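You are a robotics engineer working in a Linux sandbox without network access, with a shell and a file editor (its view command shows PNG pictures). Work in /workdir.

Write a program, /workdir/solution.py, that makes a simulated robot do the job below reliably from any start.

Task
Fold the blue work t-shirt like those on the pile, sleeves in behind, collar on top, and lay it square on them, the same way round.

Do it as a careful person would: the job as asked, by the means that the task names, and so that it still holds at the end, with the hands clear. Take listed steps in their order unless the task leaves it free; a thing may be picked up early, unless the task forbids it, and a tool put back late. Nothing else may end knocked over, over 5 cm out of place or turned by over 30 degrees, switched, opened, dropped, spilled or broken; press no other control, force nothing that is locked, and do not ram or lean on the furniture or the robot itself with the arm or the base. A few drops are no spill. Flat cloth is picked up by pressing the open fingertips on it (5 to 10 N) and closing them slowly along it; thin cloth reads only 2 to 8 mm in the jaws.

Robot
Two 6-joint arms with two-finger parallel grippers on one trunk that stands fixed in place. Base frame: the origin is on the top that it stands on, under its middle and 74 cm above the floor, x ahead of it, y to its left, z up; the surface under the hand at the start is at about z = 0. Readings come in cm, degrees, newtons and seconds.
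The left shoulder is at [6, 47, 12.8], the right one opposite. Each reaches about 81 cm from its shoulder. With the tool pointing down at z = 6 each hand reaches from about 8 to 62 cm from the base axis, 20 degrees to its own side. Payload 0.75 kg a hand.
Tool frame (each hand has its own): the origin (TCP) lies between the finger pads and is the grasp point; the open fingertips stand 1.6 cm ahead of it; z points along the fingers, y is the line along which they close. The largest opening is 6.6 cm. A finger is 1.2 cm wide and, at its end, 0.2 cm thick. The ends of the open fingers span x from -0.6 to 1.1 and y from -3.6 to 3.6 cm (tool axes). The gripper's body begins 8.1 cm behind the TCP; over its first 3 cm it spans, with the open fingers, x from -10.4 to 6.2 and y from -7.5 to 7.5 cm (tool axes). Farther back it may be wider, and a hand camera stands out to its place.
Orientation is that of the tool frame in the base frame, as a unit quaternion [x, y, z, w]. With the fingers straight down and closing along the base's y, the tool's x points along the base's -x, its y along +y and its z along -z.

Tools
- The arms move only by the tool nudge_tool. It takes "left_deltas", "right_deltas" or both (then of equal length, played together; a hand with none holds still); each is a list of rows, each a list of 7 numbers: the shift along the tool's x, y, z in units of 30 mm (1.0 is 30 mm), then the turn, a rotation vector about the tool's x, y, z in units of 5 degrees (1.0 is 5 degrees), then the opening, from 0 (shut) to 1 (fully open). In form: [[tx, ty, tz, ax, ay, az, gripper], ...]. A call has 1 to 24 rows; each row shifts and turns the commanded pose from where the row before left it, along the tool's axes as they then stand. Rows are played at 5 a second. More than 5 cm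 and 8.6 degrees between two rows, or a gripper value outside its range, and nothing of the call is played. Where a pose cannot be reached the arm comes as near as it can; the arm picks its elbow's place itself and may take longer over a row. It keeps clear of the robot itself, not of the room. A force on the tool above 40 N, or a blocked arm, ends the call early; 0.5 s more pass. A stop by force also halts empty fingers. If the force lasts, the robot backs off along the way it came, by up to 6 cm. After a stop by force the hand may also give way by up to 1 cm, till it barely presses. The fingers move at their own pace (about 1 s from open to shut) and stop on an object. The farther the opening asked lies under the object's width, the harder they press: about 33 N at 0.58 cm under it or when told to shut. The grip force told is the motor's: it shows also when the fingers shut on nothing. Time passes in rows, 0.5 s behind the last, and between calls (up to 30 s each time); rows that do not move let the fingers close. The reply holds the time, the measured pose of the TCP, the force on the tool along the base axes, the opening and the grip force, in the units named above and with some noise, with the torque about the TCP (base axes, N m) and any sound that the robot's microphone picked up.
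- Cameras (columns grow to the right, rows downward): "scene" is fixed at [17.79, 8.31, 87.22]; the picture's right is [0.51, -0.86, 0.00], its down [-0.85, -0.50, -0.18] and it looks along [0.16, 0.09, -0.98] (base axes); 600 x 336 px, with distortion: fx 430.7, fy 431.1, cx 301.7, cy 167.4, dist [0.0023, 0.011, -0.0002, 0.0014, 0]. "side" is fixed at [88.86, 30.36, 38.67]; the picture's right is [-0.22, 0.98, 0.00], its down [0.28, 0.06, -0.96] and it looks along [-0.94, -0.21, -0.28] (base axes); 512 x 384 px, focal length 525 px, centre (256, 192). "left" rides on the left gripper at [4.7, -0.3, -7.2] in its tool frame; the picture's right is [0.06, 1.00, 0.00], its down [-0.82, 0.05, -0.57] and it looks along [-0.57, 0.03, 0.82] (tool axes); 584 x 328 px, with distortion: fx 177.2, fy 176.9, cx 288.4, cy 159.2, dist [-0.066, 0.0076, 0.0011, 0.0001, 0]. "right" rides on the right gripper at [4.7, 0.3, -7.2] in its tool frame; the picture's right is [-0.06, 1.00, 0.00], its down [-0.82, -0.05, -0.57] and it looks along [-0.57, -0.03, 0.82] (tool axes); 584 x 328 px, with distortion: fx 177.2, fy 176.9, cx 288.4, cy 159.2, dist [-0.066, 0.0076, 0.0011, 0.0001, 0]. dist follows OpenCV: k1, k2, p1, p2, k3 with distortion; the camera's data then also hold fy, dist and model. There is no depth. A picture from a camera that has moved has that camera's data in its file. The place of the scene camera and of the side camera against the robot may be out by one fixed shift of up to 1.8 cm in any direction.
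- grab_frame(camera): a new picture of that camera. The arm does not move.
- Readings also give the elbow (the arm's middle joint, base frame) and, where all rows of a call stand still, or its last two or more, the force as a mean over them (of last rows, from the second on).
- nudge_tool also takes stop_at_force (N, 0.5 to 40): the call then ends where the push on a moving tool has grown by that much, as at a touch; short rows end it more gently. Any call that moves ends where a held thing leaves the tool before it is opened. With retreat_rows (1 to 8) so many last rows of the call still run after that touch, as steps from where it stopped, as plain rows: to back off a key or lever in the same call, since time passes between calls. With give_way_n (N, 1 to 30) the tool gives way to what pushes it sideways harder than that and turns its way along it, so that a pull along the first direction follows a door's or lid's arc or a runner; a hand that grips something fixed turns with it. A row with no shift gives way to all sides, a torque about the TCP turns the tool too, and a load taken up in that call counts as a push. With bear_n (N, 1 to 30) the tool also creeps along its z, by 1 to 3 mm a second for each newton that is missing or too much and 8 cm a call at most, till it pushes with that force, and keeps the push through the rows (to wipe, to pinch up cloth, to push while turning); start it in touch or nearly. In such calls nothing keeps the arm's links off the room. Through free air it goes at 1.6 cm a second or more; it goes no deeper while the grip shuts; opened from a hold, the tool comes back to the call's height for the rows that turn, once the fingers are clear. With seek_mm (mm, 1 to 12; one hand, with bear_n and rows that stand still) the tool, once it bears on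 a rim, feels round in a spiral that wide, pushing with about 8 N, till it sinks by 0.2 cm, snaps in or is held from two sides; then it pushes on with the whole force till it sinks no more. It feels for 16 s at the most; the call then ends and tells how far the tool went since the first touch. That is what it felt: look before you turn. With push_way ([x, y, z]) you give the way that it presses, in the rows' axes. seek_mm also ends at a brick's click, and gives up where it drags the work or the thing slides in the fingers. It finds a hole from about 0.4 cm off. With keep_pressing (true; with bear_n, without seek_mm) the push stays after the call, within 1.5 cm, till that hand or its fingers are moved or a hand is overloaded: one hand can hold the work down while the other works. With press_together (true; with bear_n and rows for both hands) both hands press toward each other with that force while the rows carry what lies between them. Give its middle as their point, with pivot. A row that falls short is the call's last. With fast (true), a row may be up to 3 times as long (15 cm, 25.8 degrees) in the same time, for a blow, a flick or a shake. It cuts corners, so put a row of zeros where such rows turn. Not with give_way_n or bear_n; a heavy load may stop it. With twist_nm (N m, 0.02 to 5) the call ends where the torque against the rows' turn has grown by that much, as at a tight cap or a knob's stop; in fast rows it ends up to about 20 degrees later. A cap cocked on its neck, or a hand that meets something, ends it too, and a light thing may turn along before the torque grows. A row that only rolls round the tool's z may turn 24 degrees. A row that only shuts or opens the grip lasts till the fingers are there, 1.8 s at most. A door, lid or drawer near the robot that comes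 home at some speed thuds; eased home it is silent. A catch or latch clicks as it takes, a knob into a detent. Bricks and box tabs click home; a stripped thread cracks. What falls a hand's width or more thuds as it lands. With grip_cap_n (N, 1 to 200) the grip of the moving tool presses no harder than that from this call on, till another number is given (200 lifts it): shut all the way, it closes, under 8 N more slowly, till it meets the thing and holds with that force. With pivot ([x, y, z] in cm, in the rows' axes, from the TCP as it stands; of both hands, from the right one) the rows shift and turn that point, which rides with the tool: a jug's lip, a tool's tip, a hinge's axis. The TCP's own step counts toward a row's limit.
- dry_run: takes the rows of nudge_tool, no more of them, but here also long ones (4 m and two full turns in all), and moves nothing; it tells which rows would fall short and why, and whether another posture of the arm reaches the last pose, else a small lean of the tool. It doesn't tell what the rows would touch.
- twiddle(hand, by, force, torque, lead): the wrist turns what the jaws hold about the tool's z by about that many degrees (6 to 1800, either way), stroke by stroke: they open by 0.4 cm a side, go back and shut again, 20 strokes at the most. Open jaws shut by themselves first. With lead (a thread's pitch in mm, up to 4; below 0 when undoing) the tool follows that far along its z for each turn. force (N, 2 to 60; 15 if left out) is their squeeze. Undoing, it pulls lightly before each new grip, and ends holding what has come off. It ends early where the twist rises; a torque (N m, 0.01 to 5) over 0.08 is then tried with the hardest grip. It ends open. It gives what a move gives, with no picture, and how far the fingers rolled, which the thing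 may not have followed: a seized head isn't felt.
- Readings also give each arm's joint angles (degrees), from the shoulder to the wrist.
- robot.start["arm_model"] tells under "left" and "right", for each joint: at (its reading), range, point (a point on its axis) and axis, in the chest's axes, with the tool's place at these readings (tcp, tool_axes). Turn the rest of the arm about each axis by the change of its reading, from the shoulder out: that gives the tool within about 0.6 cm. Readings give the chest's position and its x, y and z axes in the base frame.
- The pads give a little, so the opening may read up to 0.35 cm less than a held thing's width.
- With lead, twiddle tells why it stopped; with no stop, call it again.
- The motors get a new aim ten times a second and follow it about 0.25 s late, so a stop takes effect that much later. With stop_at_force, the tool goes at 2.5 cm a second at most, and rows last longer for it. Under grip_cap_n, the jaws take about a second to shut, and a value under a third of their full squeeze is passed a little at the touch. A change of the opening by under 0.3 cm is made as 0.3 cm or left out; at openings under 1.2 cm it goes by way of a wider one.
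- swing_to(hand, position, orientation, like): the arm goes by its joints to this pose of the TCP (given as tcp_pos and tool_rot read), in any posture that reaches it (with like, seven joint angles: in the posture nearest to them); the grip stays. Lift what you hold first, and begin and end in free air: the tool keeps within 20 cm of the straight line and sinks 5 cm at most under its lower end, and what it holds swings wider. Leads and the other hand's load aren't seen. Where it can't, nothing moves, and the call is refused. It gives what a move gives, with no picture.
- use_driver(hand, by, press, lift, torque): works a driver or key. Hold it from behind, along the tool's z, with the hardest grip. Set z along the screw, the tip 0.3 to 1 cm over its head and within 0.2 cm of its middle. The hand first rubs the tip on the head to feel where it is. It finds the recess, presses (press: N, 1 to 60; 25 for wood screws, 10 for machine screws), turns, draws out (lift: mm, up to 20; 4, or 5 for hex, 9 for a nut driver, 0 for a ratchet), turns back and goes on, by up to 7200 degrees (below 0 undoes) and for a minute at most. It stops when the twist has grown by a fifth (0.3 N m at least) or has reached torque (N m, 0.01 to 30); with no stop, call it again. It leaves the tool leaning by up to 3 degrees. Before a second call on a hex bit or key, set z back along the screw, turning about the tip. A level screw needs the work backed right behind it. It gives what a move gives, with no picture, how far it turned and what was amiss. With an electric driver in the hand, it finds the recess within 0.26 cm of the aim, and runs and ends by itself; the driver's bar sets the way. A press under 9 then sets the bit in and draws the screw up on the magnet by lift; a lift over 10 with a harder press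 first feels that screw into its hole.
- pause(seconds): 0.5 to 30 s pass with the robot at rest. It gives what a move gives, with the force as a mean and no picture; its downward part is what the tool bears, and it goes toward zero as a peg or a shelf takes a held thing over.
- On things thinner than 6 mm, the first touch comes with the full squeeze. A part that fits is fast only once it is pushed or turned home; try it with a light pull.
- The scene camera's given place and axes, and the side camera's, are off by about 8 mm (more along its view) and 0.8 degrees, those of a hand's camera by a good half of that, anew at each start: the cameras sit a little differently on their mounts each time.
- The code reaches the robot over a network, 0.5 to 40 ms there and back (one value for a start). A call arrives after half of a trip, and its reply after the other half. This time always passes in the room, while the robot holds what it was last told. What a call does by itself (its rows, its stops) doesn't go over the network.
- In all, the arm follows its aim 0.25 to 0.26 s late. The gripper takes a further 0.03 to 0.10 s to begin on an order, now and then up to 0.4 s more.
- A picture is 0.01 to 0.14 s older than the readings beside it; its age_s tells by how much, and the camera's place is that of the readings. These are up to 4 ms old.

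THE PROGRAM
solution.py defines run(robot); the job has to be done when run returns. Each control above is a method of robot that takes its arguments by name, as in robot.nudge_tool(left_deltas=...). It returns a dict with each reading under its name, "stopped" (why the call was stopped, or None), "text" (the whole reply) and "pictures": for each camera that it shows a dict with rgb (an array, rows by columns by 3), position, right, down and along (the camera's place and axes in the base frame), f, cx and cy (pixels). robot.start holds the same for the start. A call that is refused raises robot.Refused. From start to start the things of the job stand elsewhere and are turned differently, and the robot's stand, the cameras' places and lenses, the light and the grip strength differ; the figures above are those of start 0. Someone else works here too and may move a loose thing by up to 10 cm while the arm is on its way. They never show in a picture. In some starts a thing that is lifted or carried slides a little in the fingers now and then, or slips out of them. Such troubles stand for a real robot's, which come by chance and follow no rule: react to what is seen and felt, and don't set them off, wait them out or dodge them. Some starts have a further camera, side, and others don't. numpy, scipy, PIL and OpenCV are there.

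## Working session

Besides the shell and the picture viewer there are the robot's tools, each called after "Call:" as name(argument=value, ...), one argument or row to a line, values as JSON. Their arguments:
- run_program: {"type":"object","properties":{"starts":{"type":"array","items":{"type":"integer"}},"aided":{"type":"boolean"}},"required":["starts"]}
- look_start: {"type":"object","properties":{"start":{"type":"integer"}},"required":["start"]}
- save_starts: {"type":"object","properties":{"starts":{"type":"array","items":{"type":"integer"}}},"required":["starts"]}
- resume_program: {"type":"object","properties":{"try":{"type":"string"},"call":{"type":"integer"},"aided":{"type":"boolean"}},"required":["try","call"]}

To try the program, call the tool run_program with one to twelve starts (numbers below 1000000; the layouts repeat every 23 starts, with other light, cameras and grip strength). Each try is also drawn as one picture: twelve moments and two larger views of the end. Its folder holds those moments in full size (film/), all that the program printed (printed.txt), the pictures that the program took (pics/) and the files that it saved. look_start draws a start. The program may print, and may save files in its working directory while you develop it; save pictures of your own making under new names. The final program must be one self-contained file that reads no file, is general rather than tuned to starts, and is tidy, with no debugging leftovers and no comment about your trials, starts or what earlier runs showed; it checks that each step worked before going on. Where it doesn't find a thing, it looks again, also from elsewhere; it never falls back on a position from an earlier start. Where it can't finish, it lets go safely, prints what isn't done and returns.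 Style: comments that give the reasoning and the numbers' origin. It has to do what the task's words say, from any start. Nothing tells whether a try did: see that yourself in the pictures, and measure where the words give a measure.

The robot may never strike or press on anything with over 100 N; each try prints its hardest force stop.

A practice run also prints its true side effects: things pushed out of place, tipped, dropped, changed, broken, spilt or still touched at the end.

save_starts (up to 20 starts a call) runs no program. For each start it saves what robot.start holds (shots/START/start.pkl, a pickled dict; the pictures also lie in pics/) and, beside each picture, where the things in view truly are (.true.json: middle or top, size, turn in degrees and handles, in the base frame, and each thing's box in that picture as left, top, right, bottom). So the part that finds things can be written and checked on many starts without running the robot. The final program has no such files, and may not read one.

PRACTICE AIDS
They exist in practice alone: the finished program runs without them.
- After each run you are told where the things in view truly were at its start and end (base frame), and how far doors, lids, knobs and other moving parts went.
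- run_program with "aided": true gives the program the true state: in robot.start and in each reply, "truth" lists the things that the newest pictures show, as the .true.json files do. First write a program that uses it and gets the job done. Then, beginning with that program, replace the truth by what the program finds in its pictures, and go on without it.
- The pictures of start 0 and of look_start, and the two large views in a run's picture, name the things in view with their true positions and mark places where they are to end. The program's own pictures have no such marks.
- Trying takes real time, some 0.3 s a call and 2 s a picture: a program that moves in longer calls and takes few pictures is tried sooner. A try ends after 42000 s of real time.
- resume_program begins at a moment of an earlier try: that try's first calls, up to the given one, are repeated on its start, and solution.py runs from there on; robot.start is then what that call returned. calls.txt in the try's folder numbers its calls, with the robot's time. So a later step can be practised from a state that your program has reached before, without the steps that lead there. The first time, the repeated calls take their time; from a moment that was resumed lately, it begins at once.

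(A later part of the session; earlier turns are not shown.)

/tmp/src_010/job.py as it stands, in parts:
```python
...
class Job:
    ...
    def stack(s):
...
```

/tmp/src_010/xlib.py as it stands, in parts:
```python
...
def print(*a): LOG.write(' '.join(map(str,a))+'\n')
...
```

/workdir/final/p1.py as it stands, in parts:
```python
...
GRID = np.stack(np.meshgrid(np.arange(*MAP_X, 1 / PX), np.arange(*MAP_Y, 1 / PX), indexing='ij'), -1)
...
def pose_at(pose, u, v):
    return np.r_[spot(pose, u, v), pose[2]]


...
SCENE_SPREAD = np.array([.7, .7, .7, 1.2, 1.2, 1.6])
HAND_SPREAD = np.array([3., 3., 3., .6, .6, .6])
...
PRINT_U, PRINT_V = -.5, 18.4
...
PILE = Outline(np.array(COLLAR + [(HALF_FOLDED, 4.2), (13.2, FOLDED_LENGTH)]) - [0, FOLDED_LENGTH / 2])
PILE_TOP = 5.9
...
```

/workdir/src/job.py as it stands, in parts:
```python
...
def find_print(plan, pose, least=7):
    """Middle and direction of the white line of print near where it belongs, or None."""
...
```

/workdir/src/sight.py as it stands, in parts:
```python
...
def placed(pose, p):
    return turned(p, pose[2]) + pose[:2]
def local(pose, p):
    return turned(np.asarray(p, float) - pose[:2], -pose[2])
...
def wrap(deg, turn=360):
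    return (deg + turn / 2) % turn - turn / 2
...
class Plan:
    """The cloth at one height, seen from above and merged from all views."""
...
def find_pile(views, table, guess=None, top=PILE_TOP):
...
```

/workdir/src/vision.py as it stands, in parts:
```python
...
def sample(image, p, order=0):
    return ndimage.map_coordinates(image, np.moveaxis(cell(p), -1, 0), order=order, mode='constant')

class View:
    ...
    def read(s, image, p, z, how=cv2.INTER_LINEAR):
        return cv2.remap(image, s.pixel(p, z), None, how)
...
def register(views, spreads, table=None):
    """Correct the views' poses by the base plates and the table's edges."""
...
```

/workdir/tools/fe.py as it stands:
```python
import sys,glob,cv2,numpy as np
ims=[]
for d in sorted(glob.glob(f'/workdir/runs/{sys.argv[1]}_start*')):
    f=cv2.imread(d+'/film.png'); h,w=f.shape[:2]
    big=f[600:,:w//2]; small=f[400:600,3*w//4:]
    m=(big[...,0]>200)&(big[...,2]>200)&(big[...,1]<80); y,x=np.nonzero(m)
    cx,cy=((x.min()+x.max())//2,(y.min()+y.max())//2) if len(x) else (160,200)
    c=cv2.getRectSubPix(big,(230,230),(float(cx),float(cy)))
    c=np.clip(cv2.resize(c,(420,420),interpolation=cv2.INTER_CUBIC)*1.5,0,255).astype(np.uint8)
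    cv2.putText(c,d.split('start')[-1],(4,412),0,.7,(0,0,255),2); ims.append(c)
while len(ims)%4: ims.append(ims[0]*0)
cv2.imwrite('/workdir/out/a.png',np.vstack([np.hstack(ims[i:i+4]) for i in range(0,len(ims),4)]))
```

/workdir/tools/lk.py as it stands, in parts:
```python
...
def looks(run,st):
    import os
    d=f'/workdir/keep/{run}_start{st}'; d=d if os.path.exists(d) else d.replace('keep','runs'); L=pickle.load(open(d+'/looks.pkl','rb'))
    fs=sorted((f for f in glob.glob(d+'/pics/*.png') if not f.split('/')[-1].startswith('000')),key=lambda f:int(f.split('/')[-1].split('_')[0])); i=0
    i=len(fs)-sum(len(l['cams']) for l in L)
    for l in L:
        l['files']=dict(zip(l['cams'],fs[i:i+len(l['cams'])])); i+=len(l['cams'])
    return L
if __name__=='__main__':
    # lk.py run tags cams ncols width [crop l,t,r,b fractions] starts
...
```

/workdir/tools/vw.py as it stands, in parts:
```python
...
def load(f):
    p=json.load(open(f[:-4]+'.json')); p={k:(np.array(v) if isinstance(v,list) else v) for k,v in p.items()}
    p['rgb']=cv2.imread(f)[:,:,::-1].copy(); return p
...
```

```bash
cd /workdir && sed -n 1290,1713p solution.py
```

```text
        self.arms.release([P], up=4)
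        return None

    def change_sides(self, span, surely):
        """Trails the hanging shirt outward and takes it by its other side; gives the new span, or None.

        Laying it inward shows the other face from trailing it outward. So unless told to change surely, this keeps
        the old hold if the back comes up here.
        """
        arms, y, far = self.arms, self.lane(2), min(self.far_edge() + 2, 65)
        # On a short table the hands stay higher, which draws the loose side as far out as a longer trail would.
        low = max(7, 71 - far)
        arms.go(pair(19, y, 53, span), {'rows': 2},
                *[pair(x, y, z, span) for x, z in ((41, 31), (far - 5, low + 5), (far, low))], step=STEADY)
        arms.check(BOTH)
        views = self.views([])
        plan, loose = self.plan(views), U < -8
        anchor = np.multiply(SHOULDER_HOLD, [1, -1]), arms.at(P)[:2] + [low / 2, 0], 12
        pose, share = plan.fit_part(loose, plan.search_part(loose, range(-20, 21, 5), anchor))
        pose, top_share = plan.fit_around(-18, 5, 14, pose)
        holds = side_holds(plan, pose, -1) if max(share, top_share) > .65 else None
        if holds and not (surely or self.sees_print(views, pose)):
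            return span
        back = min(self.far_edge() - 7, 59)
        arms.go(pair(back + 1, y, low + 3, span - 2), pair(back, y, 3.5, span - 4), step=6)
        arms.release(BOTH if holds else [P])
        return self.hang_by_side(holds) if holds else None

    def lay_flat(self, span):
        """Lays the shirt that hangs by one side out flat, from far to near, as a tablecloth is laid.

        The hands come in about as fast as they come down, so the cloth neither drags nor heaps up. They end 3 cm
        apart in x, since the shoulder's hold is farther in than the hem's.
        """
        arms, y, ends = self.arms, self.lane(), np.array([13.5, 10.5])
        arms.go(pair(66, y, 52, span), {'rows': 2}, step=5)
        arms.check(BOTH)
        # At the end the hands are beside their own shoulders and have to keep 16 cm from them.
        last = min(span - 1.5, 61)
        aside = np.clip(y, last / 2 - 31.1, 32.3 - last / 2) - y
        ways = (39, 33, 0), (19, 11, .5), (5, 3, 1), (0, 2.2, 1)
        arms.go(*[pair(ends + x, y + k * aside, z, span + k * (last - span)) for x, z, k in ways], step=STEADY)
        arms.release(BOTH)

    def lay_from_corner(self, change_hold=False):
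        """From any hold of N to the flat shirt.

        Taking the lowest point in turn soon gives a diagonal. Trailed, that shows the loose shoulder, and from the
        shoulder and the hem's corner below it the shirt hangs flat. If no shoulder shows, the hands may have the
        wrong diagonal, and the loose tip starts the other one. change_hold gives up N's first hold in any case.
        """
        by_tip = False
        while True:
            self.mind_time()
            span = self.take_tail()
            if span < DIAGONAL or change_hold:
                self.arms.release([N], up=4)
                self.mirror()
                by_tip = change_hold = False
                continue
            if by_tip:
                # The loose tip is mostly a sleeve. If no shoulder shows again, the hand at the other end holds on.
                self.mirror()
            shoulder, chest_up = self.trail(span)
            if shoulder is None:
                tip = self.free_tip()
                by_tip, change_hold = tip is not None, tip is None
                if by_tip:
                    self.lift(P, tip)
                continue
            span, by_tip = self.hang_by_side({P: shoulder}), False
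            if span and not chest_up:
                span = self.change_sides(span, surely=False)
            if span:
                self.lay_flat(span)
                return

    def find_flat(self, views):
        """The shirt's plan, and its poses by its lower part and by its shoulder, each None unless 75 % of that fits.

        Mirrors so that the collar of an open shirt is toward +y.
        """
        found = []
        for _ in range(2):
            plan = self.plan(views, beyond=3)
            # The open shirt covers over 3000 square cm.
            if plan.area < 1800:
                return plan, None, None
            fits = find_open(plan)
            found.append((sum(share for _, share in fits), (plan, *[p if share > .75 else None for p, share in fits])))
            if found[-1][0] > min(1.75, found[0][0]):
                return found[-1][1]
            self.mirror(views)
        return found[0][1]

    def spread(self, views):
        """Goes on until the shirt lies flat with its chest up; gives the pinches for the cross fold."""
        retaken = 0
        while True:
            plan, hem, top = self.find_flat(views)
            pose = top if hem is None else hem
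            printed = None if pose is None else find_print(plan, pose)
            if hem is not None and printed is not None:
                # The near side must reach 4 cm past its fold, and the chest lie where the hem says, not twisted.
                wide = max(plan.edge_at(hem, -1, v) for v in (37, 55)) < FOLD_U - 4.3
                if wide and np.linalg.norm(printed[:2] - spot(hem, 0, PRINT_V - 1)) < 5:
                    seams = seam_holds(plan, cross_fold(plan, hem, printed), self.far_edge())
                    if seams:
                        return seams
            self.mind_time()

            # A shirt that is nearly right is taken by one side and laid again, twice at most. With one change of
            # sides, the far side keeps the same face on top and the near side turns the shirt over.
            holds = None
            if top is not None and retaken < 2 and not self.misses:
                holds = side_holds(plan, top, -1 if printed is None else 1)
            if holds:
                self.misses, retaken = 1, retaken + 1
                span = self.hang_by_side(holds)
                self.misses = 0
                span = span and self.change_sides(span, surely=True)
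            else:
                span, retaken = None, 0
                self.take_corner(views)
            if span:
                self.lay_flat(span)
            else:
                self.lay_from_corner(change_hold=pose is not None)
            views = self.views()

    # From the open shirt to the pile

    def double(self, seams):
        """Lifts the shirt by its cross fold and lays it down with the chest on top; gives about its neck's pose.

        It is laid with its collar toward the pile and 23 degrees askew: that leaves room for the pile to come in,
        and has the near side fold within reach of both hands.
        """
        arms = self.arms
        arms.pinch({P: seams[P], N: (*seams[N], 0, 180 * (self.home[1] < 0))})
        self.face_pile()
        carry, middle, held = rod(arms)
        start, end = np.array([[43., 3.], [27., -35.]])
        turn = angle(start - end) + 90
        # At 43 cm both halves hang clear of the table. The rod swings round in steps of 12 degrees at most.
        shares = np.linspace(0, 1, 3 + int(abs(turn - held) / 12))
        swing = [carry(middle + (start - middle) * k, 43, held + (turn - held) * k, 2) for k in shares]
        arms.go(carry(middle, 10, held, 1), *swing, {'rows': 4}, step=STEADY, ease=LONG)
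        arms.check(BOTH)
        ways = (0, 40, 2), (9, 26, 2), (24, 13, 2), (33, 5.5, 1.5), (36.5, 3.2, 1), (41.5, 3, .5)
        arms.go(*[carry(start + gone * unit(end - start), z, turn, stretch) for gone, z, stretch in ways],
                {'rows': 1}, step=4, ease=LONG)
        arms.release(BOTH)
        return np.r_[start + 3.5 * unit(end - start), turn - 180]

    def see_doubled(self, views, guess):
        """The doubled shirt's neck and length, and the two places on its near side fold to take it by."""
        plan = self.plan(views, .7)
        ends = [plan.rim(spot(guess, u, 22), guess[2] - 90) for u in (-12, 12)]
        pose = np.r_[guess[:2], angle(ends[1] - ends[0])]
        printed = find_print(plan, pose)
        if printed is None:
            raise Stopped('the chest is not on top')
        pose[:2] = printed[:2] - turned([PRINT_U * self.arms.side, -PRINT_V], pose[2])
        collar, share = plan.fit_part((np.abs(U) < 16) & (V < 7), pose)
        if share > .7:
            pose[:2] = collar[:2]
        length = -local(pose, np.mean(ends, 0))[1]
        # Of the 2.5 cm that the size may be off, the later folds need a part.
        if abs(length - DOUBLED_LENGTH) > 1.7:
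            raise Stopped('the cross fold is out of place')

        # The cross fold, the print and the far seam each tell the shirt's direction, and any one may be askew.
        shift = np.clip(plan.edge_at(pose, 1, length - 3) - HALF_BODY, -4, 4)
        by_seam = np.degrees((shift - np.clip(shift, -1.4, 2.5)) / length)
        pose[2] += np.median([0, printed[2] - pose[2], by_seam])
        # P holds as high up as it can, or the collar droops. But it must catch the hem, which ends underneath at
        # v = 2 * length - LENGTH, and lower on this side if the fold is askew.
        upper = np.clip(2 * length - LENGTH + 3 - .4 * shift, 7, 12)
        lower = plan.rim(spot(pose, FOLD_U, 22), pose[2] - 90) + 2.2 * heading(pose[2] + 90)
        return pose, length, {P: spot(pose, FOLD_U, upper), N: lower}

    def fetch_pile(self, views, pose):
        """Brings the pile, collar toward +y, as near the middle as it can stand clear of the doubled shirt."""
        shirt_ends = max(spot(pose, u, v)[1] for u, v in ((-20, 6), (-7, 0), (7, 0)))
        return self.slide_pile([37, max(25.5, shirt_ends + 23), 0], [2.5, 3.5, 10], views)

    def neck_by_print(self, views, z):
        """The neck of the top shirt on the pile, as its print at height z tells it; None if that is not in view."""
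        printed = find_print(Plan(views, self.table, z), pose_at(self.pile, 0, -FOLDED_LENGTH / 2))
        return None if printed is None else pose_at(printed, -PRINT_U * self.arms.side, -PRINT_V)

    def take_doubled(self, guess):
        """Fetches the pile and takes hold of the doubled shirt; gives its neck as it lies and as it is to lie."""
        arms = self.arms
        if any(arms.grip(h) < 1 for h in BOTH):
            arms.release(BOTH)
        views = self.views()
        before = self.see_doubled(views, guess)
        views = self.fetch_pile(views, before[0])
        # The view without the pile beside the collar is the better one, unless the shirt has been moved since.
        after = self.see_doubled(views, before[0])
        pose, length, holds = after if np.linalg.norm(after[2][N] - before[2][N]) > 2.5 else before

        # The outline is that of the whole pile; the print tells how its top shirt lies on the others.
        self.neck, printed = pose_at(self.pile, 0, -FOLDED_LENGTH / 2), self.neck_by_print(views, PILE_TOP)
        if printed is not None and misfit(printed, self.neck, [4, 3, 10]) < 1:
            self.neck += .8 * (printed - self.neck)

        # A hand that has not got all four layers tries again, deeper and a little down the shirt. The hands close
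        # across the fold's line, which makes the crease, and P leans to keep the wrists apart.
        hands, onward = BOTH, {P: 1.1, N: -.3}
        for count in range(4):
            if count:
                arms.release(hands, gap=.95, up=3)
            spots = {h: (*(holds[h] + count * onward[h] * heading(pose[2] - 90)), pose[2], 12 * (h == P))
                     for h in hands}
            arms.pinch(spots, gap=.95, z=.1 - .1 * count, above=4 if count else 10, least=FOUR_LAYERS / 2)
            hands = [h for h in BOTH if arms.opening(h) < FOUR_LAYERS]
            if not hands:
                break
        # The shirt is centred on the pile, but aimed 0.6 cm toward the collar, which droops inward as it hangs.
        return pose, pose_at(self.neck, 0, (FOLDED_LENGTH - length) / 2 - .6)

    def judge_lay(self):
        """How far the far fold lies beyond its place at P's end and at N's, the print's slant, and the roughness.

        What is not in view counts as right.
        """
        plan = self.plan_on_pile(self.views([]))
        u, v = shirt_axes(self.neck, GRID[plan.cloth])
        reach = np.array([u[(v > a) & (v < b) & (u < 24)].max(initial=13) for a, b in ((6, 13), (25, 34))])
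        seen = sample(plan.known, [spot(self.neck, 17, 10), spot(self.neck, 19, 30)]).any()
        printed = find_print(plan, self.neck)
        # The hanging shirt narrows, which shortens its far side; a print slanting by -2.3 degrees makes up for that.
        slant = 0 if printed is None else printed[2] - self.neck[2] + 2.3
        # The hands hide the near side.
        return (reach - [HALF_FOLDED, HALF_FOLDED + .4]) * seen, slant, roughness(plan, self.neck, -6, 9)

    def lay_on_pile(self, pose, goal):
        """Makes both side folds on the pile, and lays the shirt again, corrected, until it is right or six times."""
        arms = self.arms
        carry, middle, held = rod(arms)
        turn, v = held + wrap(goal[2] - pose[2]), -local(pose, middle)[1]
        apart = np.linalg.norm(arms.pose[P][:2] - arms.pose[N][:2])
        # The far fold forms where the hanging cloth meets the pile. `aside` moves each hand's outward stroke: the
        # sleeve at P's end lands earlier than the seam at N's. `dip` holds P that much higher than N.
        aside, dip = np.array([.2, -3.6]), 1.

        def over(u, z, share, lean=0.):
            skew = turn + share * np.degrees((aside[1] - aside[0]) / apart)
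            centre = spot(goal, 0, v) + (u + share * aside.mean()) * heading(turn - 90)
            way = carry(centre, PILE_TOP + z, skew, 1.3, TOE_IN, lean)
            for h in BOTH:
                way[h][2] += SIGN[h] * share * dip / 2
            return way

        # The far cuff hangs 51 cm below the holds and the far fold 28. The hands rise toward the shirt's middle, so
        # that it peels off the table without dragging.
        lifted = [carry(middle + out * heading(held - 90), z, held, 1.3, TOE_IN)
                  for out, z in ((0, 10), (9, 40), (10, 56))]
        self.on_pile = True
        for count in range(6):
            arms.go(*lifted, over(-7.3, 51, 1), {'rows': 4}, step=4.5, ease=LONG)
            arms.check(BOTH)
            # Outward and down lays the far sleeve up to the pile's edge; back and down lays the chest over it. The
            # fingers lean more and more, so that they can be drawn out of the near fold at the end.
            arms.go(over(2.8, 42, 1), over(13, 33, 1), {'rows': 1}, step=3.5, ease=LONG)
            try:
                arms.go(over(3, 23, .5, 10), over(-3.3, 11.5, 0, 25), over(-9.2, 5, 0, 32), over(-13.2, 2.8, 0, 32),
                        {'rows': 1}, step=3.5, ease=LONG)
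            except Stopped:
                # A stop just above the pile only means that the shirt is down.
                if max(arms.pose[h][2] for h in BOTH) > PILE_TOP + 6:
                    raise
            # The limits start well inside the task's and widen, since no lay can be had back once it is lifted.
            beyond, slant, rough = self.judge_lay()
            if max(*np.abs(beyond) / .9, abs(slant) / 4.2, rough / SMOOTH) < 1 + .17 * count or count == 5:
                break
            # 1 cm of dip over the rod's 22 cm turns the hanging shirt by 2.5 degrees, and moves the fold at P's end.
            change = np.clip(dip - .4 * slant * (abs(slant) > 2), 0, 5) - dip
            aside, dip = np.clip(aside - 1.3 * (beyond + [.4 * change, 0]), -10, 4), dip + change
            lifted = over(-11, 8, 0, 28), over(-4, 26, .5, 5), over(-7.3, 53, 1)
        arms.release(BOTH)

    def pat(self):
        """Presses the far fold, which stands as a roll, down to about the thickness of the cloth in it."""
        def at(v, z):
            return {P: [*spot(self.neck, 11, v), PILE_TOP + z, OUTWARD, .6, 0, 0]}

        self.arms.go({P: [None, None, 25], N: LOOKOUT[N]}, at(32, 14))
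        for v in 32, 21, 10:
            self.arms.go(at(v, 8), at(v, 5), {**at(v, 1.6), 'step': 2}, {'rows': 2}, at(v, 8))

    def flaw(self, views):
        """What is wrong with the shirt as it lies on the pile, or None.

        The task allows 2.5 cm at the edges and 1.5 cm of anything sticking out. The first fold has to do better, as
        the pictures tell these only to about 1 cm; each further one gets more leeway.
        """
        leeway = 1 + .17 * min(self.folded, 3)
        self.folded += 1
        centre, neck = pose_at(self.neck, 0, FOLDED_LENGTH / 2), self.neck_by_print(views, PILE_TOP + 2.5)
        if neck is None:
            return 'the chest is not on top'
        off = np.r_[local(centre, spot(neck, 0, FOLDED_LENGTH / 2)), neck[2] - centre[2]]
        if misfit(off, [0, 0, -1], [1.7, 2, 5]) > leeway:
            return 'the shirt is not square with the one below'

        # The pile is 28.6 by 37.2 cm over all.
        cloth = Plan(views, self.table, PILE_TOP + 1.5, solid=True).cloth
        parts = ndimage.label(cloth)[0]
        covered = local(centre, GRID[cloth & (parts == sample(parts, [centre[:2]])[0])]) @ SIDES.T
        if not len(covered) or max(np.percentile(covered, 99.8, axis=0) - [14.3, 14.3, 18.6, 18.6]) > 1.4 * leeway:
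            return 'the shirt sticks out over the pile'
        if roughness(self.plan_on_pile(views[:1]), self.neck, -12.5, 4) > SMOOTH * leeway:
            return 'the shirt is creased'
        return None

    def fold(self, views):
        """From any state of the table to the shirt on the pile; tells what is wrong with it there, or None."""
        guess = self.double(self.spread(self.make_room(views)))
        self.lay_on_pile(*insist(self.take_doubled, guess))
        attempt(self.pat)
        return self.flaw(self.views())

    # When a step has not worked

    def put_down(self):
        """Hangs the shirt from N clear of everything, and lowers it on the side away from the pile."""
        arms, y = self.arms, -20 * np.sign(self.pile[1])
        arms.go({N: [None, None, arms.at_least(N, 25), None, 0, 0, 0]},
                *[{N: [*p, OUTWARD]} for p in ((28, -10, 72), (32, y, 55), (30, y, 12))], step=6)
        arms.release([N])

    def take_off_pile(self):
        """Takes the shirt in N: by a part that lies on the table if there is one, else by its top."""
        views = self.views()
        if self.plan(views, solid=True).area > 300:
            self.take_corner(views)
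            return
        self.face_pile()
        self.arms.pinch({P: pose_at(self.pile, 0, 5)}, z=PILE_TOP + .4, gap=.7)
        self.mirror()

    def recover(self):
        """Leaves the shirt in N alone if the pile is out of its way, else on the table."""
        arms, far = self.arms, self.far_edge()
        held = [h for h in BOTH if arms.holds(h)]
        # Nothing is let go near the table's edge.
        if any(arms.pose[h][0] > far - 10 for h in held):
            arms.go({h: [min(arms.pose[h][0], far - 14), None, arms.at_least(h, 15)] for h in held}, step=6)
        if held == [P]:
            self.mirror()
        for h in [P] if held else BOTH:
            if arms.grip(h) < 1:
                arms.release([h], up=4)
            arms.go({h: [max(15, arms.pose[h][0]), None, arms.at_least(h, 22)]}, {h: LOOKOUT[h]})
        if self.on_pile and not held:
            self.take_off_pile()
        if arms.holds(N) and abs(self.pile[1]) < 44:
            self.put_down()
        self.on_pile = False

    def fold_again(self):
        self.recover()
        if self.arms.holds(N):
            self.lay_from_corner()
        views = self.views()
        self.refind_pile(views)
        return self.fold(views)

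    def let_go(self):
        """Lays down on the table whatever a hand still holds."""
        if any(self.arms.holds(h) for h in BOTH):
            self.recover()
        if self.arms.holds(N):
            self.put_down()

    def return_pile(self):
        """To half of the 5 cm and 30 degrees that a thing may end out of place. The hands end at their lookouts."""
        self.slide_pile(self.home, [2.3, 2.3, 14], self.views())


def attempt(step, *arguments):
    """Runs a step; gives its result and None, or None and why it broke off.

    Where a picture shows none of what a step looks for, numpy raises on the empty selection; that counts too.
    """
    try:
        return step(*arguments), None
    except (Stopped, ValueError, IndexError) as stop:
        return None, str(stop)


def insist(step, *arguments):
    """Runs a step, up to three times if it breaks off."""
    for _ in range(3):
        result, trouble = attempt(step, *arguments)
        if not trouble:
            return result
    raise Stopped(trouble)


def run(robot):
    job = Job(robot)
    views, trouble = attempt(insist, job.survey)
    if trouble:
        print('The shirt is not folded:', trouble)
        return

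    flaw, trouble = attempt(job.fold, views)
    for _ in range(24):
        if not (flaw or trouble) or job.time() > (LAST_REFOLD if flaw else PATIENCE):
            break
        print(f'Beginning again after {job.time():.0f} s:', flaw or trouble)
        flaw, trouble = attempt(job.fold_again)
    attempt(insist, job.let_go)
    if flaw or trouble:
        print('The shirt is not folded neatly on the pile:', flaw or trouble)

    _, trouble = attempt(insist, job.return_pile)
    if trouble:
        print('The pile is not back in its place:', trouble)
```

```bash
cd /workdir && python tools/fe.py 031; ls runs/031_start183/pics | tr '\n' ' '; echo; tail -45 runs/031_start183/calls.txt | cut -c1-90
```

```text
000_left.json 000_left.png 000_right.json 000_right.png 000_scene.json 000_scene.png 000_side.json 000_side.png 003_left.json 003_left.png 004_right.json 004_right.png 006_scene.json 006_scene.png 007_left.json 007_left.png 008_right.json 008_right.png 014_scene.json 014_scene.png 015_left.json 015_left.png 016_right.json 016_right.png 021_scene.json 021_scene.png 022_left.json 022_left.png 023_right.json 023_right.png 030_scene.json 030_scene.png 031_left.json 031_left.png 043_scene.json 043_scene.png 053_scene.json 053_scene.png 069_scene.json 069_scene.png 070_left.json 070_left.png 071_right.json 071_right.png 080_scene.json 080_scene.png 081_left.json 081_left.png 082_right.json 082_right.png 087_scene.json 087_scene.png 088_left.json 088_left.png 089_right.json 089_right.png 094_scene.json 094_scene.png 095_left.json 095_left.png 096_right.json 096_right.png 101_scene.json 101_scene.png 102_left.json 102_left.png 103_right.json 103_right.png 111_scene.json 111_scene.png 116_scene.json 116_scene.png 124_scene.json 124_scene.png 125_left.json 125_left.png 126_right.json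 126_right.png 127_scene.json 127_scene.png 128_left.json 128_left.png 129_right.json 129_right.png 134_scene.json 134_scene.png 135_left.json 135_left.png 136_right.json 136_right.png 140_scene.json 140_scene.png 141_left.json 141_left.png 142_right.json 142_right.png 
75 146.3 s nudge_tool
76 149.3 s nudge_tool
77 149.3 s grab_frame
78 149.3 s grab_frame
79 149.3 s grab_frame
80 152.7 s nudge_tool
81 155.2 s nudge_tool
82 157.8 s nudge_tool
83 157.8 s grab_frame
84 157.9 s grab_frame
85 157.9 s grab_frame
86 169.3 s nudge_tool
87 174.6 s nudge_tool
88 175.9 s nudge_tool
89 178.3 s nudge_tool
90 181.8 s nudge_tool
91 181.8 s grab_frame
92 186.3 s nudge_tool
93 189.1 s nudge_tool
94 192.7 s nudge_tool
95 192.7 s grab_frame
96 194.7 s nudge_tool
97 197.6 s nudge_tool
98 199.6 s nudge_tool
99 201.7 s nudge_tool
100 203.8 s nudge_tool
101 205.6 s nudge_tool
102 205.6 s grab_frame
103 205.7 s grab_frame
104 205.7 s grab_frame
105 206.3 s grab_frame
106 206.4 s grab_frame
107 206.4 s grab_frame
108 210.8 s nudge_tool
109 214.0 s nudge_tool
110 217.4 s nudge_tool
111 217.4 s grab_frame
112 217.4 s grab_frame
113 217.4 s grab_frame
114 221.0 s nudge_tool
115 225.5 s nudge_tool
116 228.7 s nudge_tool
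117 228.7 s grab_frame
118 228.7 s grab_frame
119 228.7 s grab_frame
```

View /workdir/out/a.png

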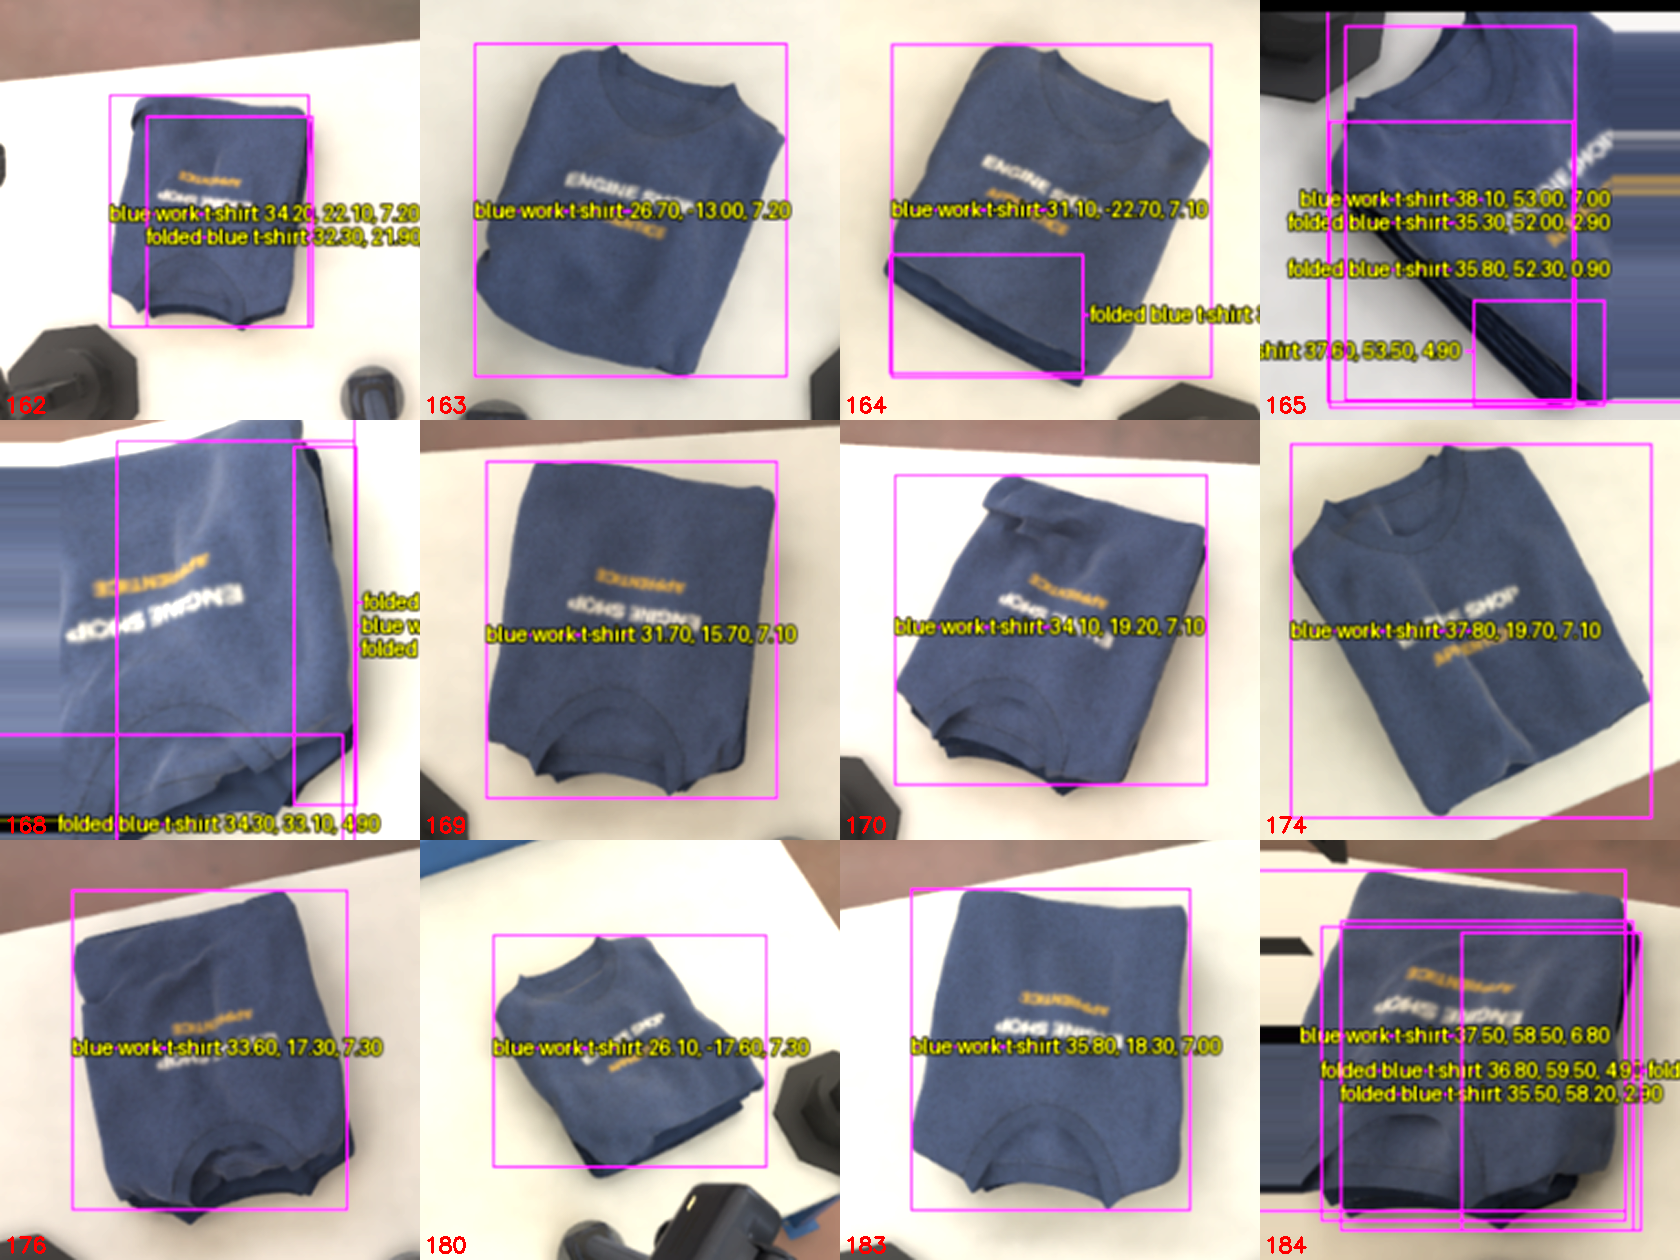

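```bash
cd /workdir && cat tools/replay.py; echo ------; cat tools/rp.py; echo -----; cat runs/031_start183/pics/124_scene.json; echo; cat runs/031_start183/pics/125_left.json; echo; ls runs/031_start183/film; nproc; free -g | head -2
```

```text
"""replay.py RUN START MODULE OUT: recorded pictures and readings through a program; saves its commands"""
import sys,re,importlib.util,time; sys.path[:0]=['/workdir/tools','/workdir/src']
from mock import *
from lk import looks
from rp import pic
run,st,mod,out=sys.argv[1:5]
os.makedirs('/tmp/replay',exist_ok=True); os.chdir('/tmp/replay')
sp=importlib.util.spec_from_file_location('sol',mod); J=importlib.util.module_from_spec(sp); sp.loader.exec_module(J)
L=[l for l in looks(run,st) if l['tag'] not in('hang','above','before','end','final')]
pics=[(c,f) for l in L for c,f in l['files'].items()]
lines=open(f'/workdir/keep/{run}_start{st}/log.txt').read().split('\n'); moves=[]
for i,l in enumerate(lines):
    if l.startswith('t='):
        ex=lines[i+1] if lines[i+1].startswith('    >>') else ''
        nxt=[x for x in lines[i+1:i+3] if x.startswith('STOPPED')]
        moves.append((float(l[2:].split()[0]),{h:(eval(e),float(o)) for h,e,o in re.findall(r'([PN])\[.*?\] t\d+ e(\[.*?\]) F\[.*?\] o([\d.]+)',l)},ex))
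class End(BaseException): pass
calls=[]; A=[]
i0=J.Arms.__init__
def init(s,r): i0(s,r); A.append(s)
J.Arms.__init__=init
class R(Mock):
    def nudge_tool(s,**k):
        calls.append(k); r=dict(Mock.nudge_tool(s,**k))
        if not moves: raise End('moves')
        t,hs,ex=moves.pop(0); a=A[0]
        if {a.name[h]+'_deltas' for h in hs}!=set(k)-{'fast'}: raise End('other hands')
        for h,(e,o) in hs.items(): s.err[a.name[h]]=(np.array(e)*[1,a.side,1],o)
        for n,(e,o) in s.err.items(): r[n+'_tcp_pos']=(np.array(r[n+'_tcp_pos'])+e).tolist(); r[n+'_opening']=o
        r['time']=t; r['text']=ex
        if 'left the tool' in ex or 'force on the tool' in ex: r['stopped']=ex
        return r
    def grab_frame(s,camera):
        calls.append(camera)
        if not pics or pics[0][0]!=camera: raise End('other picture')
        return {'pictures':{camera:pic(pics.pop(0)[1])}}
r=R(int(st)%23); r.err={}; t0=time.time()
try: J.run(r); why='returned'
except End as e: why=str(e)
print(st,os.path.basename(mod),why,'calls',len(calls),'left',len(moves),len(pics),f'{time.time()-t0:.0f}s')
pickle.dump(calls,open(out,'wb'))
------
"""replay of a look: Plan from saved pictures"""
import sys,json; sys.path[:0]=['/workdir/tools','/workdir/src']
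from lk import looks
from sight import *
def pic(f):
    d=json.load(open(f[:-4]+'.json')); d=d.get('camera',d) if isinstance(d.get('camera'),dict) else d
    d['rgb']=cv2.imread(f)[:,:,::-1]; return d
def views_of(run,st,k,L=None):
    L=L or looks(run,st); l0,l=next(x for x in L if 'scene' in x['files']),L[k]
    V0=[View(pic(f),l0['side']) for f in l0['files'].values()]
    register(V0,np.array([SCENE_SPREAD]+[HAND_SPREAD]*(len(V0)-1)))
    sc=V0[0]
    if l0['side']!=l['side']: sc.mirror()
    V=[View(pic(f),l['side']) for c,f in l['files'].items() if c!='side']
    V[0].pos,V[0].axes=sc.pos,sc.axes
    if len(V)>1: register(V[1:],np.array([HAND_SPREAD]*(len(V)-1)),l['table'])
    return V,l
def plan_of(run,st,k,L=None,**kw):
    V,l=views_of(run,st,k,L); kw.setdefault('pile',l['pile'])
    return Plan(V,l['table'],**kw),l
-----
{"position": [7.81, 11.56, 105.56], "right": [-0.2028, -0.9792, 0.0], "down": [-0.9356, 0.1938, -0.2952], "along": [0.2891, -0.0599, -0.9554], "f": 447.9, "cx": 301.7, "cy": 167.4, "fy": 448.3, "dist": [0.0023, 0.011, -0.0002, 0.0014, 0], "model": "radial", "age_s": 0.104}
{"position": [29.17, 54.89, 46.98], "right": [0.9962, 0.0633, 0.0589], "down": [0.0185, -0.821, 0.5706], "along": [0.0845, -0.5674, -0.8191], "f": 177.2, "cx": 288.4, "cy": 159.2, "fy": 176.9, "dist": [-0.066, 0.0076, 0.0011, 0.0001, 0], "model": "radial", "age_s": 0.09}
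00_0s.png
01_14s.png
02_32s.png
03_51s.png
04_78s.png
05_99s.png
06_121s.png
07_146s.png
08_169s.png
09_193s.png
10_206s.png
11_229s.png
2
               total        used        free      shared  buff/cache   available
Mem:               3           0           2           0           1           3
```

```bash
cd /workdir && cat > tools/ms.py <<'EOF'
"""ms.py RUN START...: bare pile, packet after the lay and packet at the end, from above; packet's extents in the top slab's axes"""
import sys,glob,json,os,cv2,pickle,numpy as np
sys.path.insert(0,'/workdir/bak'); from solution_030 import *
def pic(f):
    d=json.load(open(f[:-4]+'.json')); d['rgb']=cv2.imread(f)[:,:,::-1]; return d
def groups(d):
    G=[]
    for f in sorted(glob.glob(d+'/pics/*.png'),key=lambda f:int(os.path.basename(f).split('_')[0])):
        n,c=os.path.basename(f)[:-4].split('_'); n=int(n)
        if n==0: continue
        if c=='scene' or not G or n!=G[-1]['n']+1: G.append({'f':[],'c':''})
        G[-1]['f'].append(f); G[-1]['c']+=c[0]; G[-1]['n']=n
    return G
class Run:
    def __init__(s,run,st):
        s.G=G=groups(f'/workdir/keep/{run}_start{st}')
        V=[View(pic(f),1) for f in G[1]['f']+G[0]['f']]
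        s.table=register(V,np.array([SCENE_SPREAD]+[HAND_SPREAD]*4)); s.sc=V[0]; s.home=find_pile(V,s.table)
        lone=[i for i,g in enumerate(G) if g['c']=='s']; s.after=lone[-1]+1; k=lone[-1]
        while G[k]['c']!='slr': k-=1
        s.ready=k; s.end=max(i for i,g in enumerate(G) if g['c']=='slr')
    def views(s,k):
        g=s.G[k]; V=[View(pic(f),1) for f in g['f']]
        H=V
        if g['c'][0]=='s': V[0].pos,V[0].axes=s.sc.pos,s.sc.axes; H=V[1:]
        if H: register(H,np.array([HAND_SPREAD]*len(H)),s.table)
        return V
g=np.stack(np.meshgrid(np.arange(23,-23,-.11),np.arange(-19,19,.11),indexing='ij')[::-1],-1)
def panel(v,pose,z,txt):
    im=v.read(v.rgb,placed(pose,g),z); im=np.clip(im*470,0,255).astype(np.uint8)[:,:,::-1].copy()
    px=lambda p:np.round((np.array(p)*[1,-1]+[19,23])/.11).astype(np.int32)
    cv2.polylines(im,[px(PILE.corners)],True,(0,0,255),1)
    cv2.putText(im,txt,(3,14),0,.5,(0,0,255),1); return im
def extents(V,table,centre,z):
    cl=Plan(V,table+[12,0,0,0],z,solid=True).cloth; parts=ndimage.label(cl)[0]
    q=local(centre,GRID[parts==sample(parts,[centre[:2]])[0]]); return np.r_[q.min(0),q.max(0)][[0,2,1,3]]
if __name__=='__main__':
    run=sys.argv[1]
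    for st in sys.argv[2:]:
        R=Run(run,st); s=np.sign(R.home[1]); A,B=R.views(R.ready),R.views(R.after)
        pile=find_pile(A,R.table,np.array([37,26*s,90-90*s]))
        pr=find_print(Plan(A,R.table,PILE_TOP),pose_at(pile,0,-17.7)); c=pose_at(pose_at(pr,-PRINT_U,-PRINT_V),0,17.7)
        e0,e1=extents(A,R.table,c,5.5),extents(B,R.table,c,7.4)
        p1=find_print(Plan(B,R.table,8.4),pose_at(pile,0,-17.7))
        print(st,'lays',R.after-R.ready-1,'slab',e0.round(1),'packet-slab (out +)',((e1-e0)*[-1,1,-1,1]).round(1),'size',round(e1[1]-e1[0],1),round(e1[3]-e1[2],1),'print turn',round(wrap(p1[2]-pr[2]),1),flush=True)
        cv2.imwrite(f'/workdir/out/ms_{st}.png',panel(B[0],c,8.2,st))
EOF
(python tools/ms.py 031 162 163 164 165 168 169 > /tmp/m1.txt 2>&1 &  python tools/ms.py 031 170 174 176 180 183 184 > /tmp/m2.txt 2>&1; wait); cat /tmp/m1.txt /tmp/m2.txt
python - <<'EOF'
import cv2,numpy as np
I=[cv2.imread(f'/workdir/out/ms_{s}.png') for s in (162,163,164,165,168,169,170,174,176,180,183,184)]
cv2.imwrite('/workdir/out/a.png',np.vstack([np.hstack(I[i:i+4]) for i in (0,4,8)]))
EOF
```

```text
162 lays 1 slab [-13.8  13.2 -17.2  14.7] packet-slab (out +) [0.5 2.  0.8 0.7] size 29.4 33.4 print turn -0.4
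Traceback (most recent call last):
  File "/workdir/tools/ms.py", line 42, in <module>
    pr=find_print(Plan(A,R.table,PILE_TOP),pose_at(pile,0,-17.7)); c=pose_at(pose_at(pr,-PRINT_U,-PRINT_V),0,17.7)
                                                                             ~~~~~~~^^^^^^^^^^^^^^^^^^^^^^
  File "/workdir/bak/solution_030.py", line 78, in pose_at
    return np.r_[spot(pose, u, v), pose[2]]
                 ~~~~^^^^^^^^^^^^
  File "/workdir/bak/solution_030.py", line 74, in spot
    return placed(pose, [u, -v])
  File "/workdir/bak/solution_030.py", line 66, in placed
    return turned(p, pose[2]) + pose[:2]
                     ~~~~^^^
TypeError: 'NoneType' object is not subscriptable
170 lays 3 slab [-13.8  13.3 -16.7  13.1] packet-slab (out +) [0.6 1.2 1.1 3.5] size 28.9 34.4 print turn -2.7
174 lays 2 slab [-13.4  14.9 -16.8  16.6] packet-slab (out +) [0.2 0.  1.3 1.2] size 28.5 35.9 print turn -3.7
176 lays 3 slab [-13.9  13.9 -17.4  13.5] packet-slab (out +) [0.5 0.9 0.4 3.2] size 29.3 34.5 print turn -0.7
Traceback (most recent call last):
  File "/workdir/tools/ms.py", line 42, in <module>
    pr=find_print(Plan(A,R.table,PILE_TOP),pose_at(pile,0,-17.7)); c=pose_at(pose_at(pr,-PRINT_U,-PRINT_V),0,17.7)
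                                                                             ~~~~~~~^^^^^^^^^^^^^^^^^^^^^^
  File "/workdir/bak/solution_030.py", line 78, in pose_at
    return np.r_[spot(pose, u, v), pose[2]]
                 ~~~~^^^^^^^^^^^^
  File "/workdir/bak/solution_030.py", line 74, in spot
    return placed(pose, [u, -v])
  File "/workdir/bak/solution_030.py", line 66, in placed
    return turned(p, pose[2]) + pose[:2]
                     ~~~~^^^
TypeError: 'NoneType' object is not subscriptable[ WARN:0@0.011] global loadsave.cpp:275 findDecoder imread_('/workdir/out/ms_163.png'): can't open/read file: check file path/integrity
[ WARN:0@0.011] global loadsave.cpp:275 findDecoder imread_('/workdir/out/ms_164.png'): can't open/read file: check file path/integrity
[ WARN:0@0.011] global loadsave.cpp:275 findDecoder imread_('/workdir/out/ms_165.png'): can't open/read file: check file path/integrity
[ WARN:0@0.011] global loadsave.cpp:275 findDecoder imread_('/workdir/out/ms_168.png'): can't open/read file: check file path/integrity
[ WARN:0@0.011] global loadsave.cpp:275 findDecoder imread_('/workdir/out/ms_169.png'): can't open/read file: check file path/integrity
[ WARN:0@0.019] global loadsave.cpp:275 findDecoder imread_('/workdir/out/ms_180.png'): can't open/read file: check file path/integrity
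[ WARN:0@0.019] global loadsave.cpp:275 findDecoder imread_('/workdir/out/ms_183.png'): can't open/read file: check file path/integrity
[ WARN:0@0.019] global loadsave.cpp:275 findDecoder imread_('/workdir/out/ms_184.png'): can't open/read file: check file path/integrity
Traceback (most recent call last):
  File "<stdin>", line 3, in <module>
ValueError: all the input arrays must have same number of dimensions, but the array at index 0 has 3 dimension(s) and the array at index 1 has 1 dimension(s)
```

View /workdir/out/a.png

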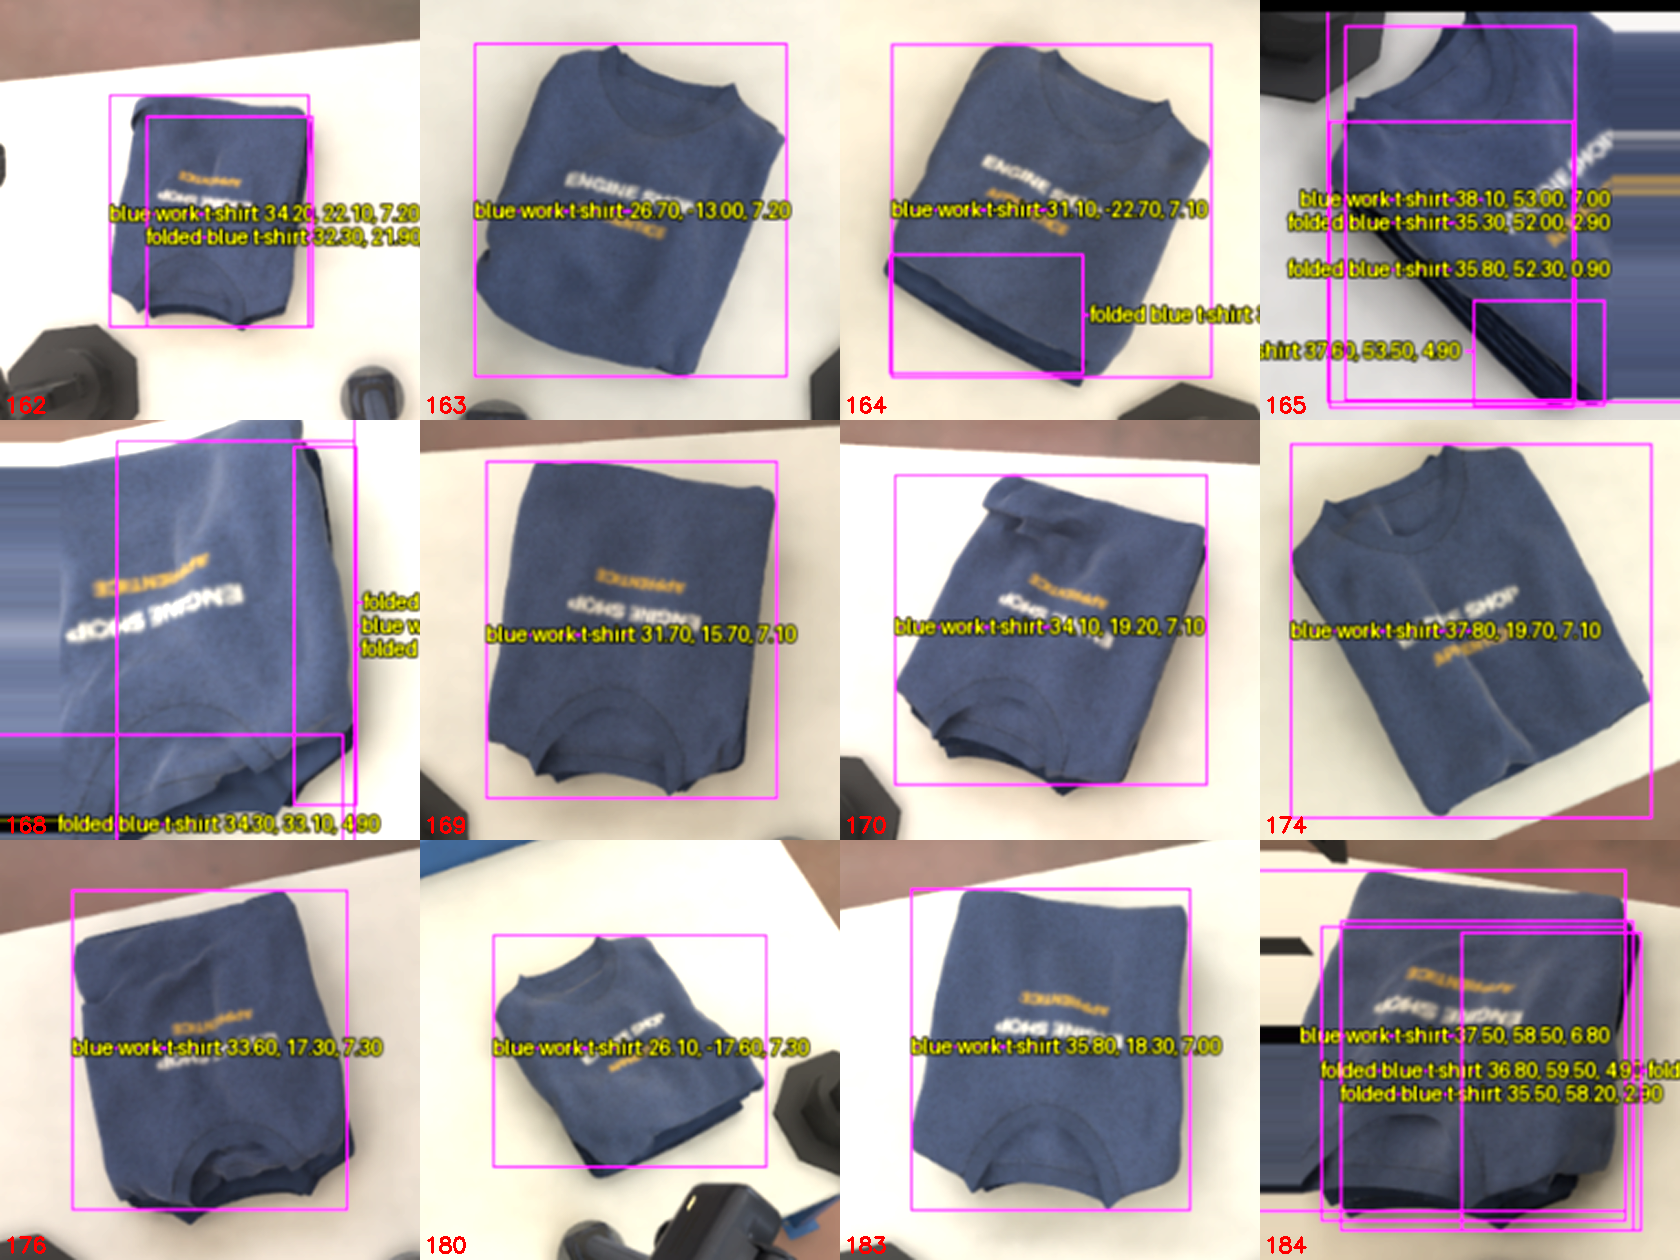

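```bash
cd /workdir && sed -i "s/G\[k\]\['c'\]!='slr'/G[k]['c'] not in('slr','srl')/; s/if g\['c'\]=='slr')/if g['c'] in('slr','srl'))/" tools/ms.py
sed -i "s#cv2.imwrite(f'/workdir/out/ms_{st}.png',panel(B\[0\],c,8.2,st))#cv2.imwrite(f'/workdir/out/ms_{st}.png',panel(B[0],c,8.2,st)); cv2.imwrite(f'/workdir/out/m0_{st}.png',panel(A[0],c,5.9,st))#" tools/ms.py
(python tools/ms.py 031 162 163 164 165 168 169 > /tmp/m1.txt 2>&1 &  python tools/ms.py 031 170 174 176 180 183 184 > /tmp/m2.txt 2>&1; wait); cat /tmp/m1.txt /tmp/m2.txt
python - <<'EOF'
import cv2,numpy as np
for k,o in (('ms','a'),('m0','b')):
    I=[cv2.imread(f'/workdir/out/{k}_{s}.png') for s in (162,163,164,165,168,169,170,174,176,180,183,184)]
    cv2.imwrite(f'/workdir/out/{o}.png',np.vstack([np.hstack(I[i:i+4]) for i in (0,4,8)]))
EOF
```

```text
162 lays 1 slab [-13.8  13.2 -17.2  14.7] packet-slab (out +) [0.5 2.  0.8 0.7] size 29.4 33.4 print turn -0.4
163 lays 1 slab [-13.4  13.7 -16.5  12.7] packet-slab (out +) [ 1.5  0.2  2.9 -0.3] size 28.7 31.9 print turn 5.1
164 lays 1 slab [-13.8  13.7 -16.3  12.6] packet-slab (out +) [1.1 0.3 2.1 1.3] size 28.9 32.2 print turn -1.6
165 lays 1 slab [-13.7  12.9 -17.2  14.8] packet-slab (out +) [2.4 1.4 0.2 1.3] size 30.4 33.6 print turn -2.4
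168 lays 2 slab [-13.   13.4 -14.   14.1] packet-slab (out +) [2.1 1.2 3.2 2.3] size 29.7 33.6 print turn -3.0
169 lays 2 slab [-14.1  14.  -17.7  15.1] packet-slab (out +) [-0.1  1.3 -0.   2.9] size 29.3 35.7 print turn -3.3
170 lays 3 slab [-13.8  13.3 -16.7  13.1] packet-slab (out +) [0.6 1.2 1.1 3.5] size 28.9 34.4 print turn -2.7
174 lays 2 slab [-13.4  14.9 -16.8  16.6] packet-slab (out +) [0.2 0.  1.3 1.2] size 28.5 35.9 print turn -3.7
176 lays 3 slab [-13.9  13.9 -17.4  13.5] packet-slab (out +) [0.5 0.9 0.4 3.2] size 29.3 34.5 print turn -0.7
180 lays 1 slab [-13.3  12.9 -17.1   9.5] packet-slab (out +) [1.6 2.3 2.6 0.4] size 30.1 29.5 print turn -0.6
183 lays 2 slab [-14.2  13.2 -16.9  17.1] packet-slab (out +) [1.5 1.  0.8 1. ] size 29.9 35.7 print turn -2.6
184 lays 3 slab [-13.2  12.8 -16.9  10.1] packet-slab (out +) [2.3 0.6 0.2 4.1] size 28.9 31.3 print turn -1.1
```

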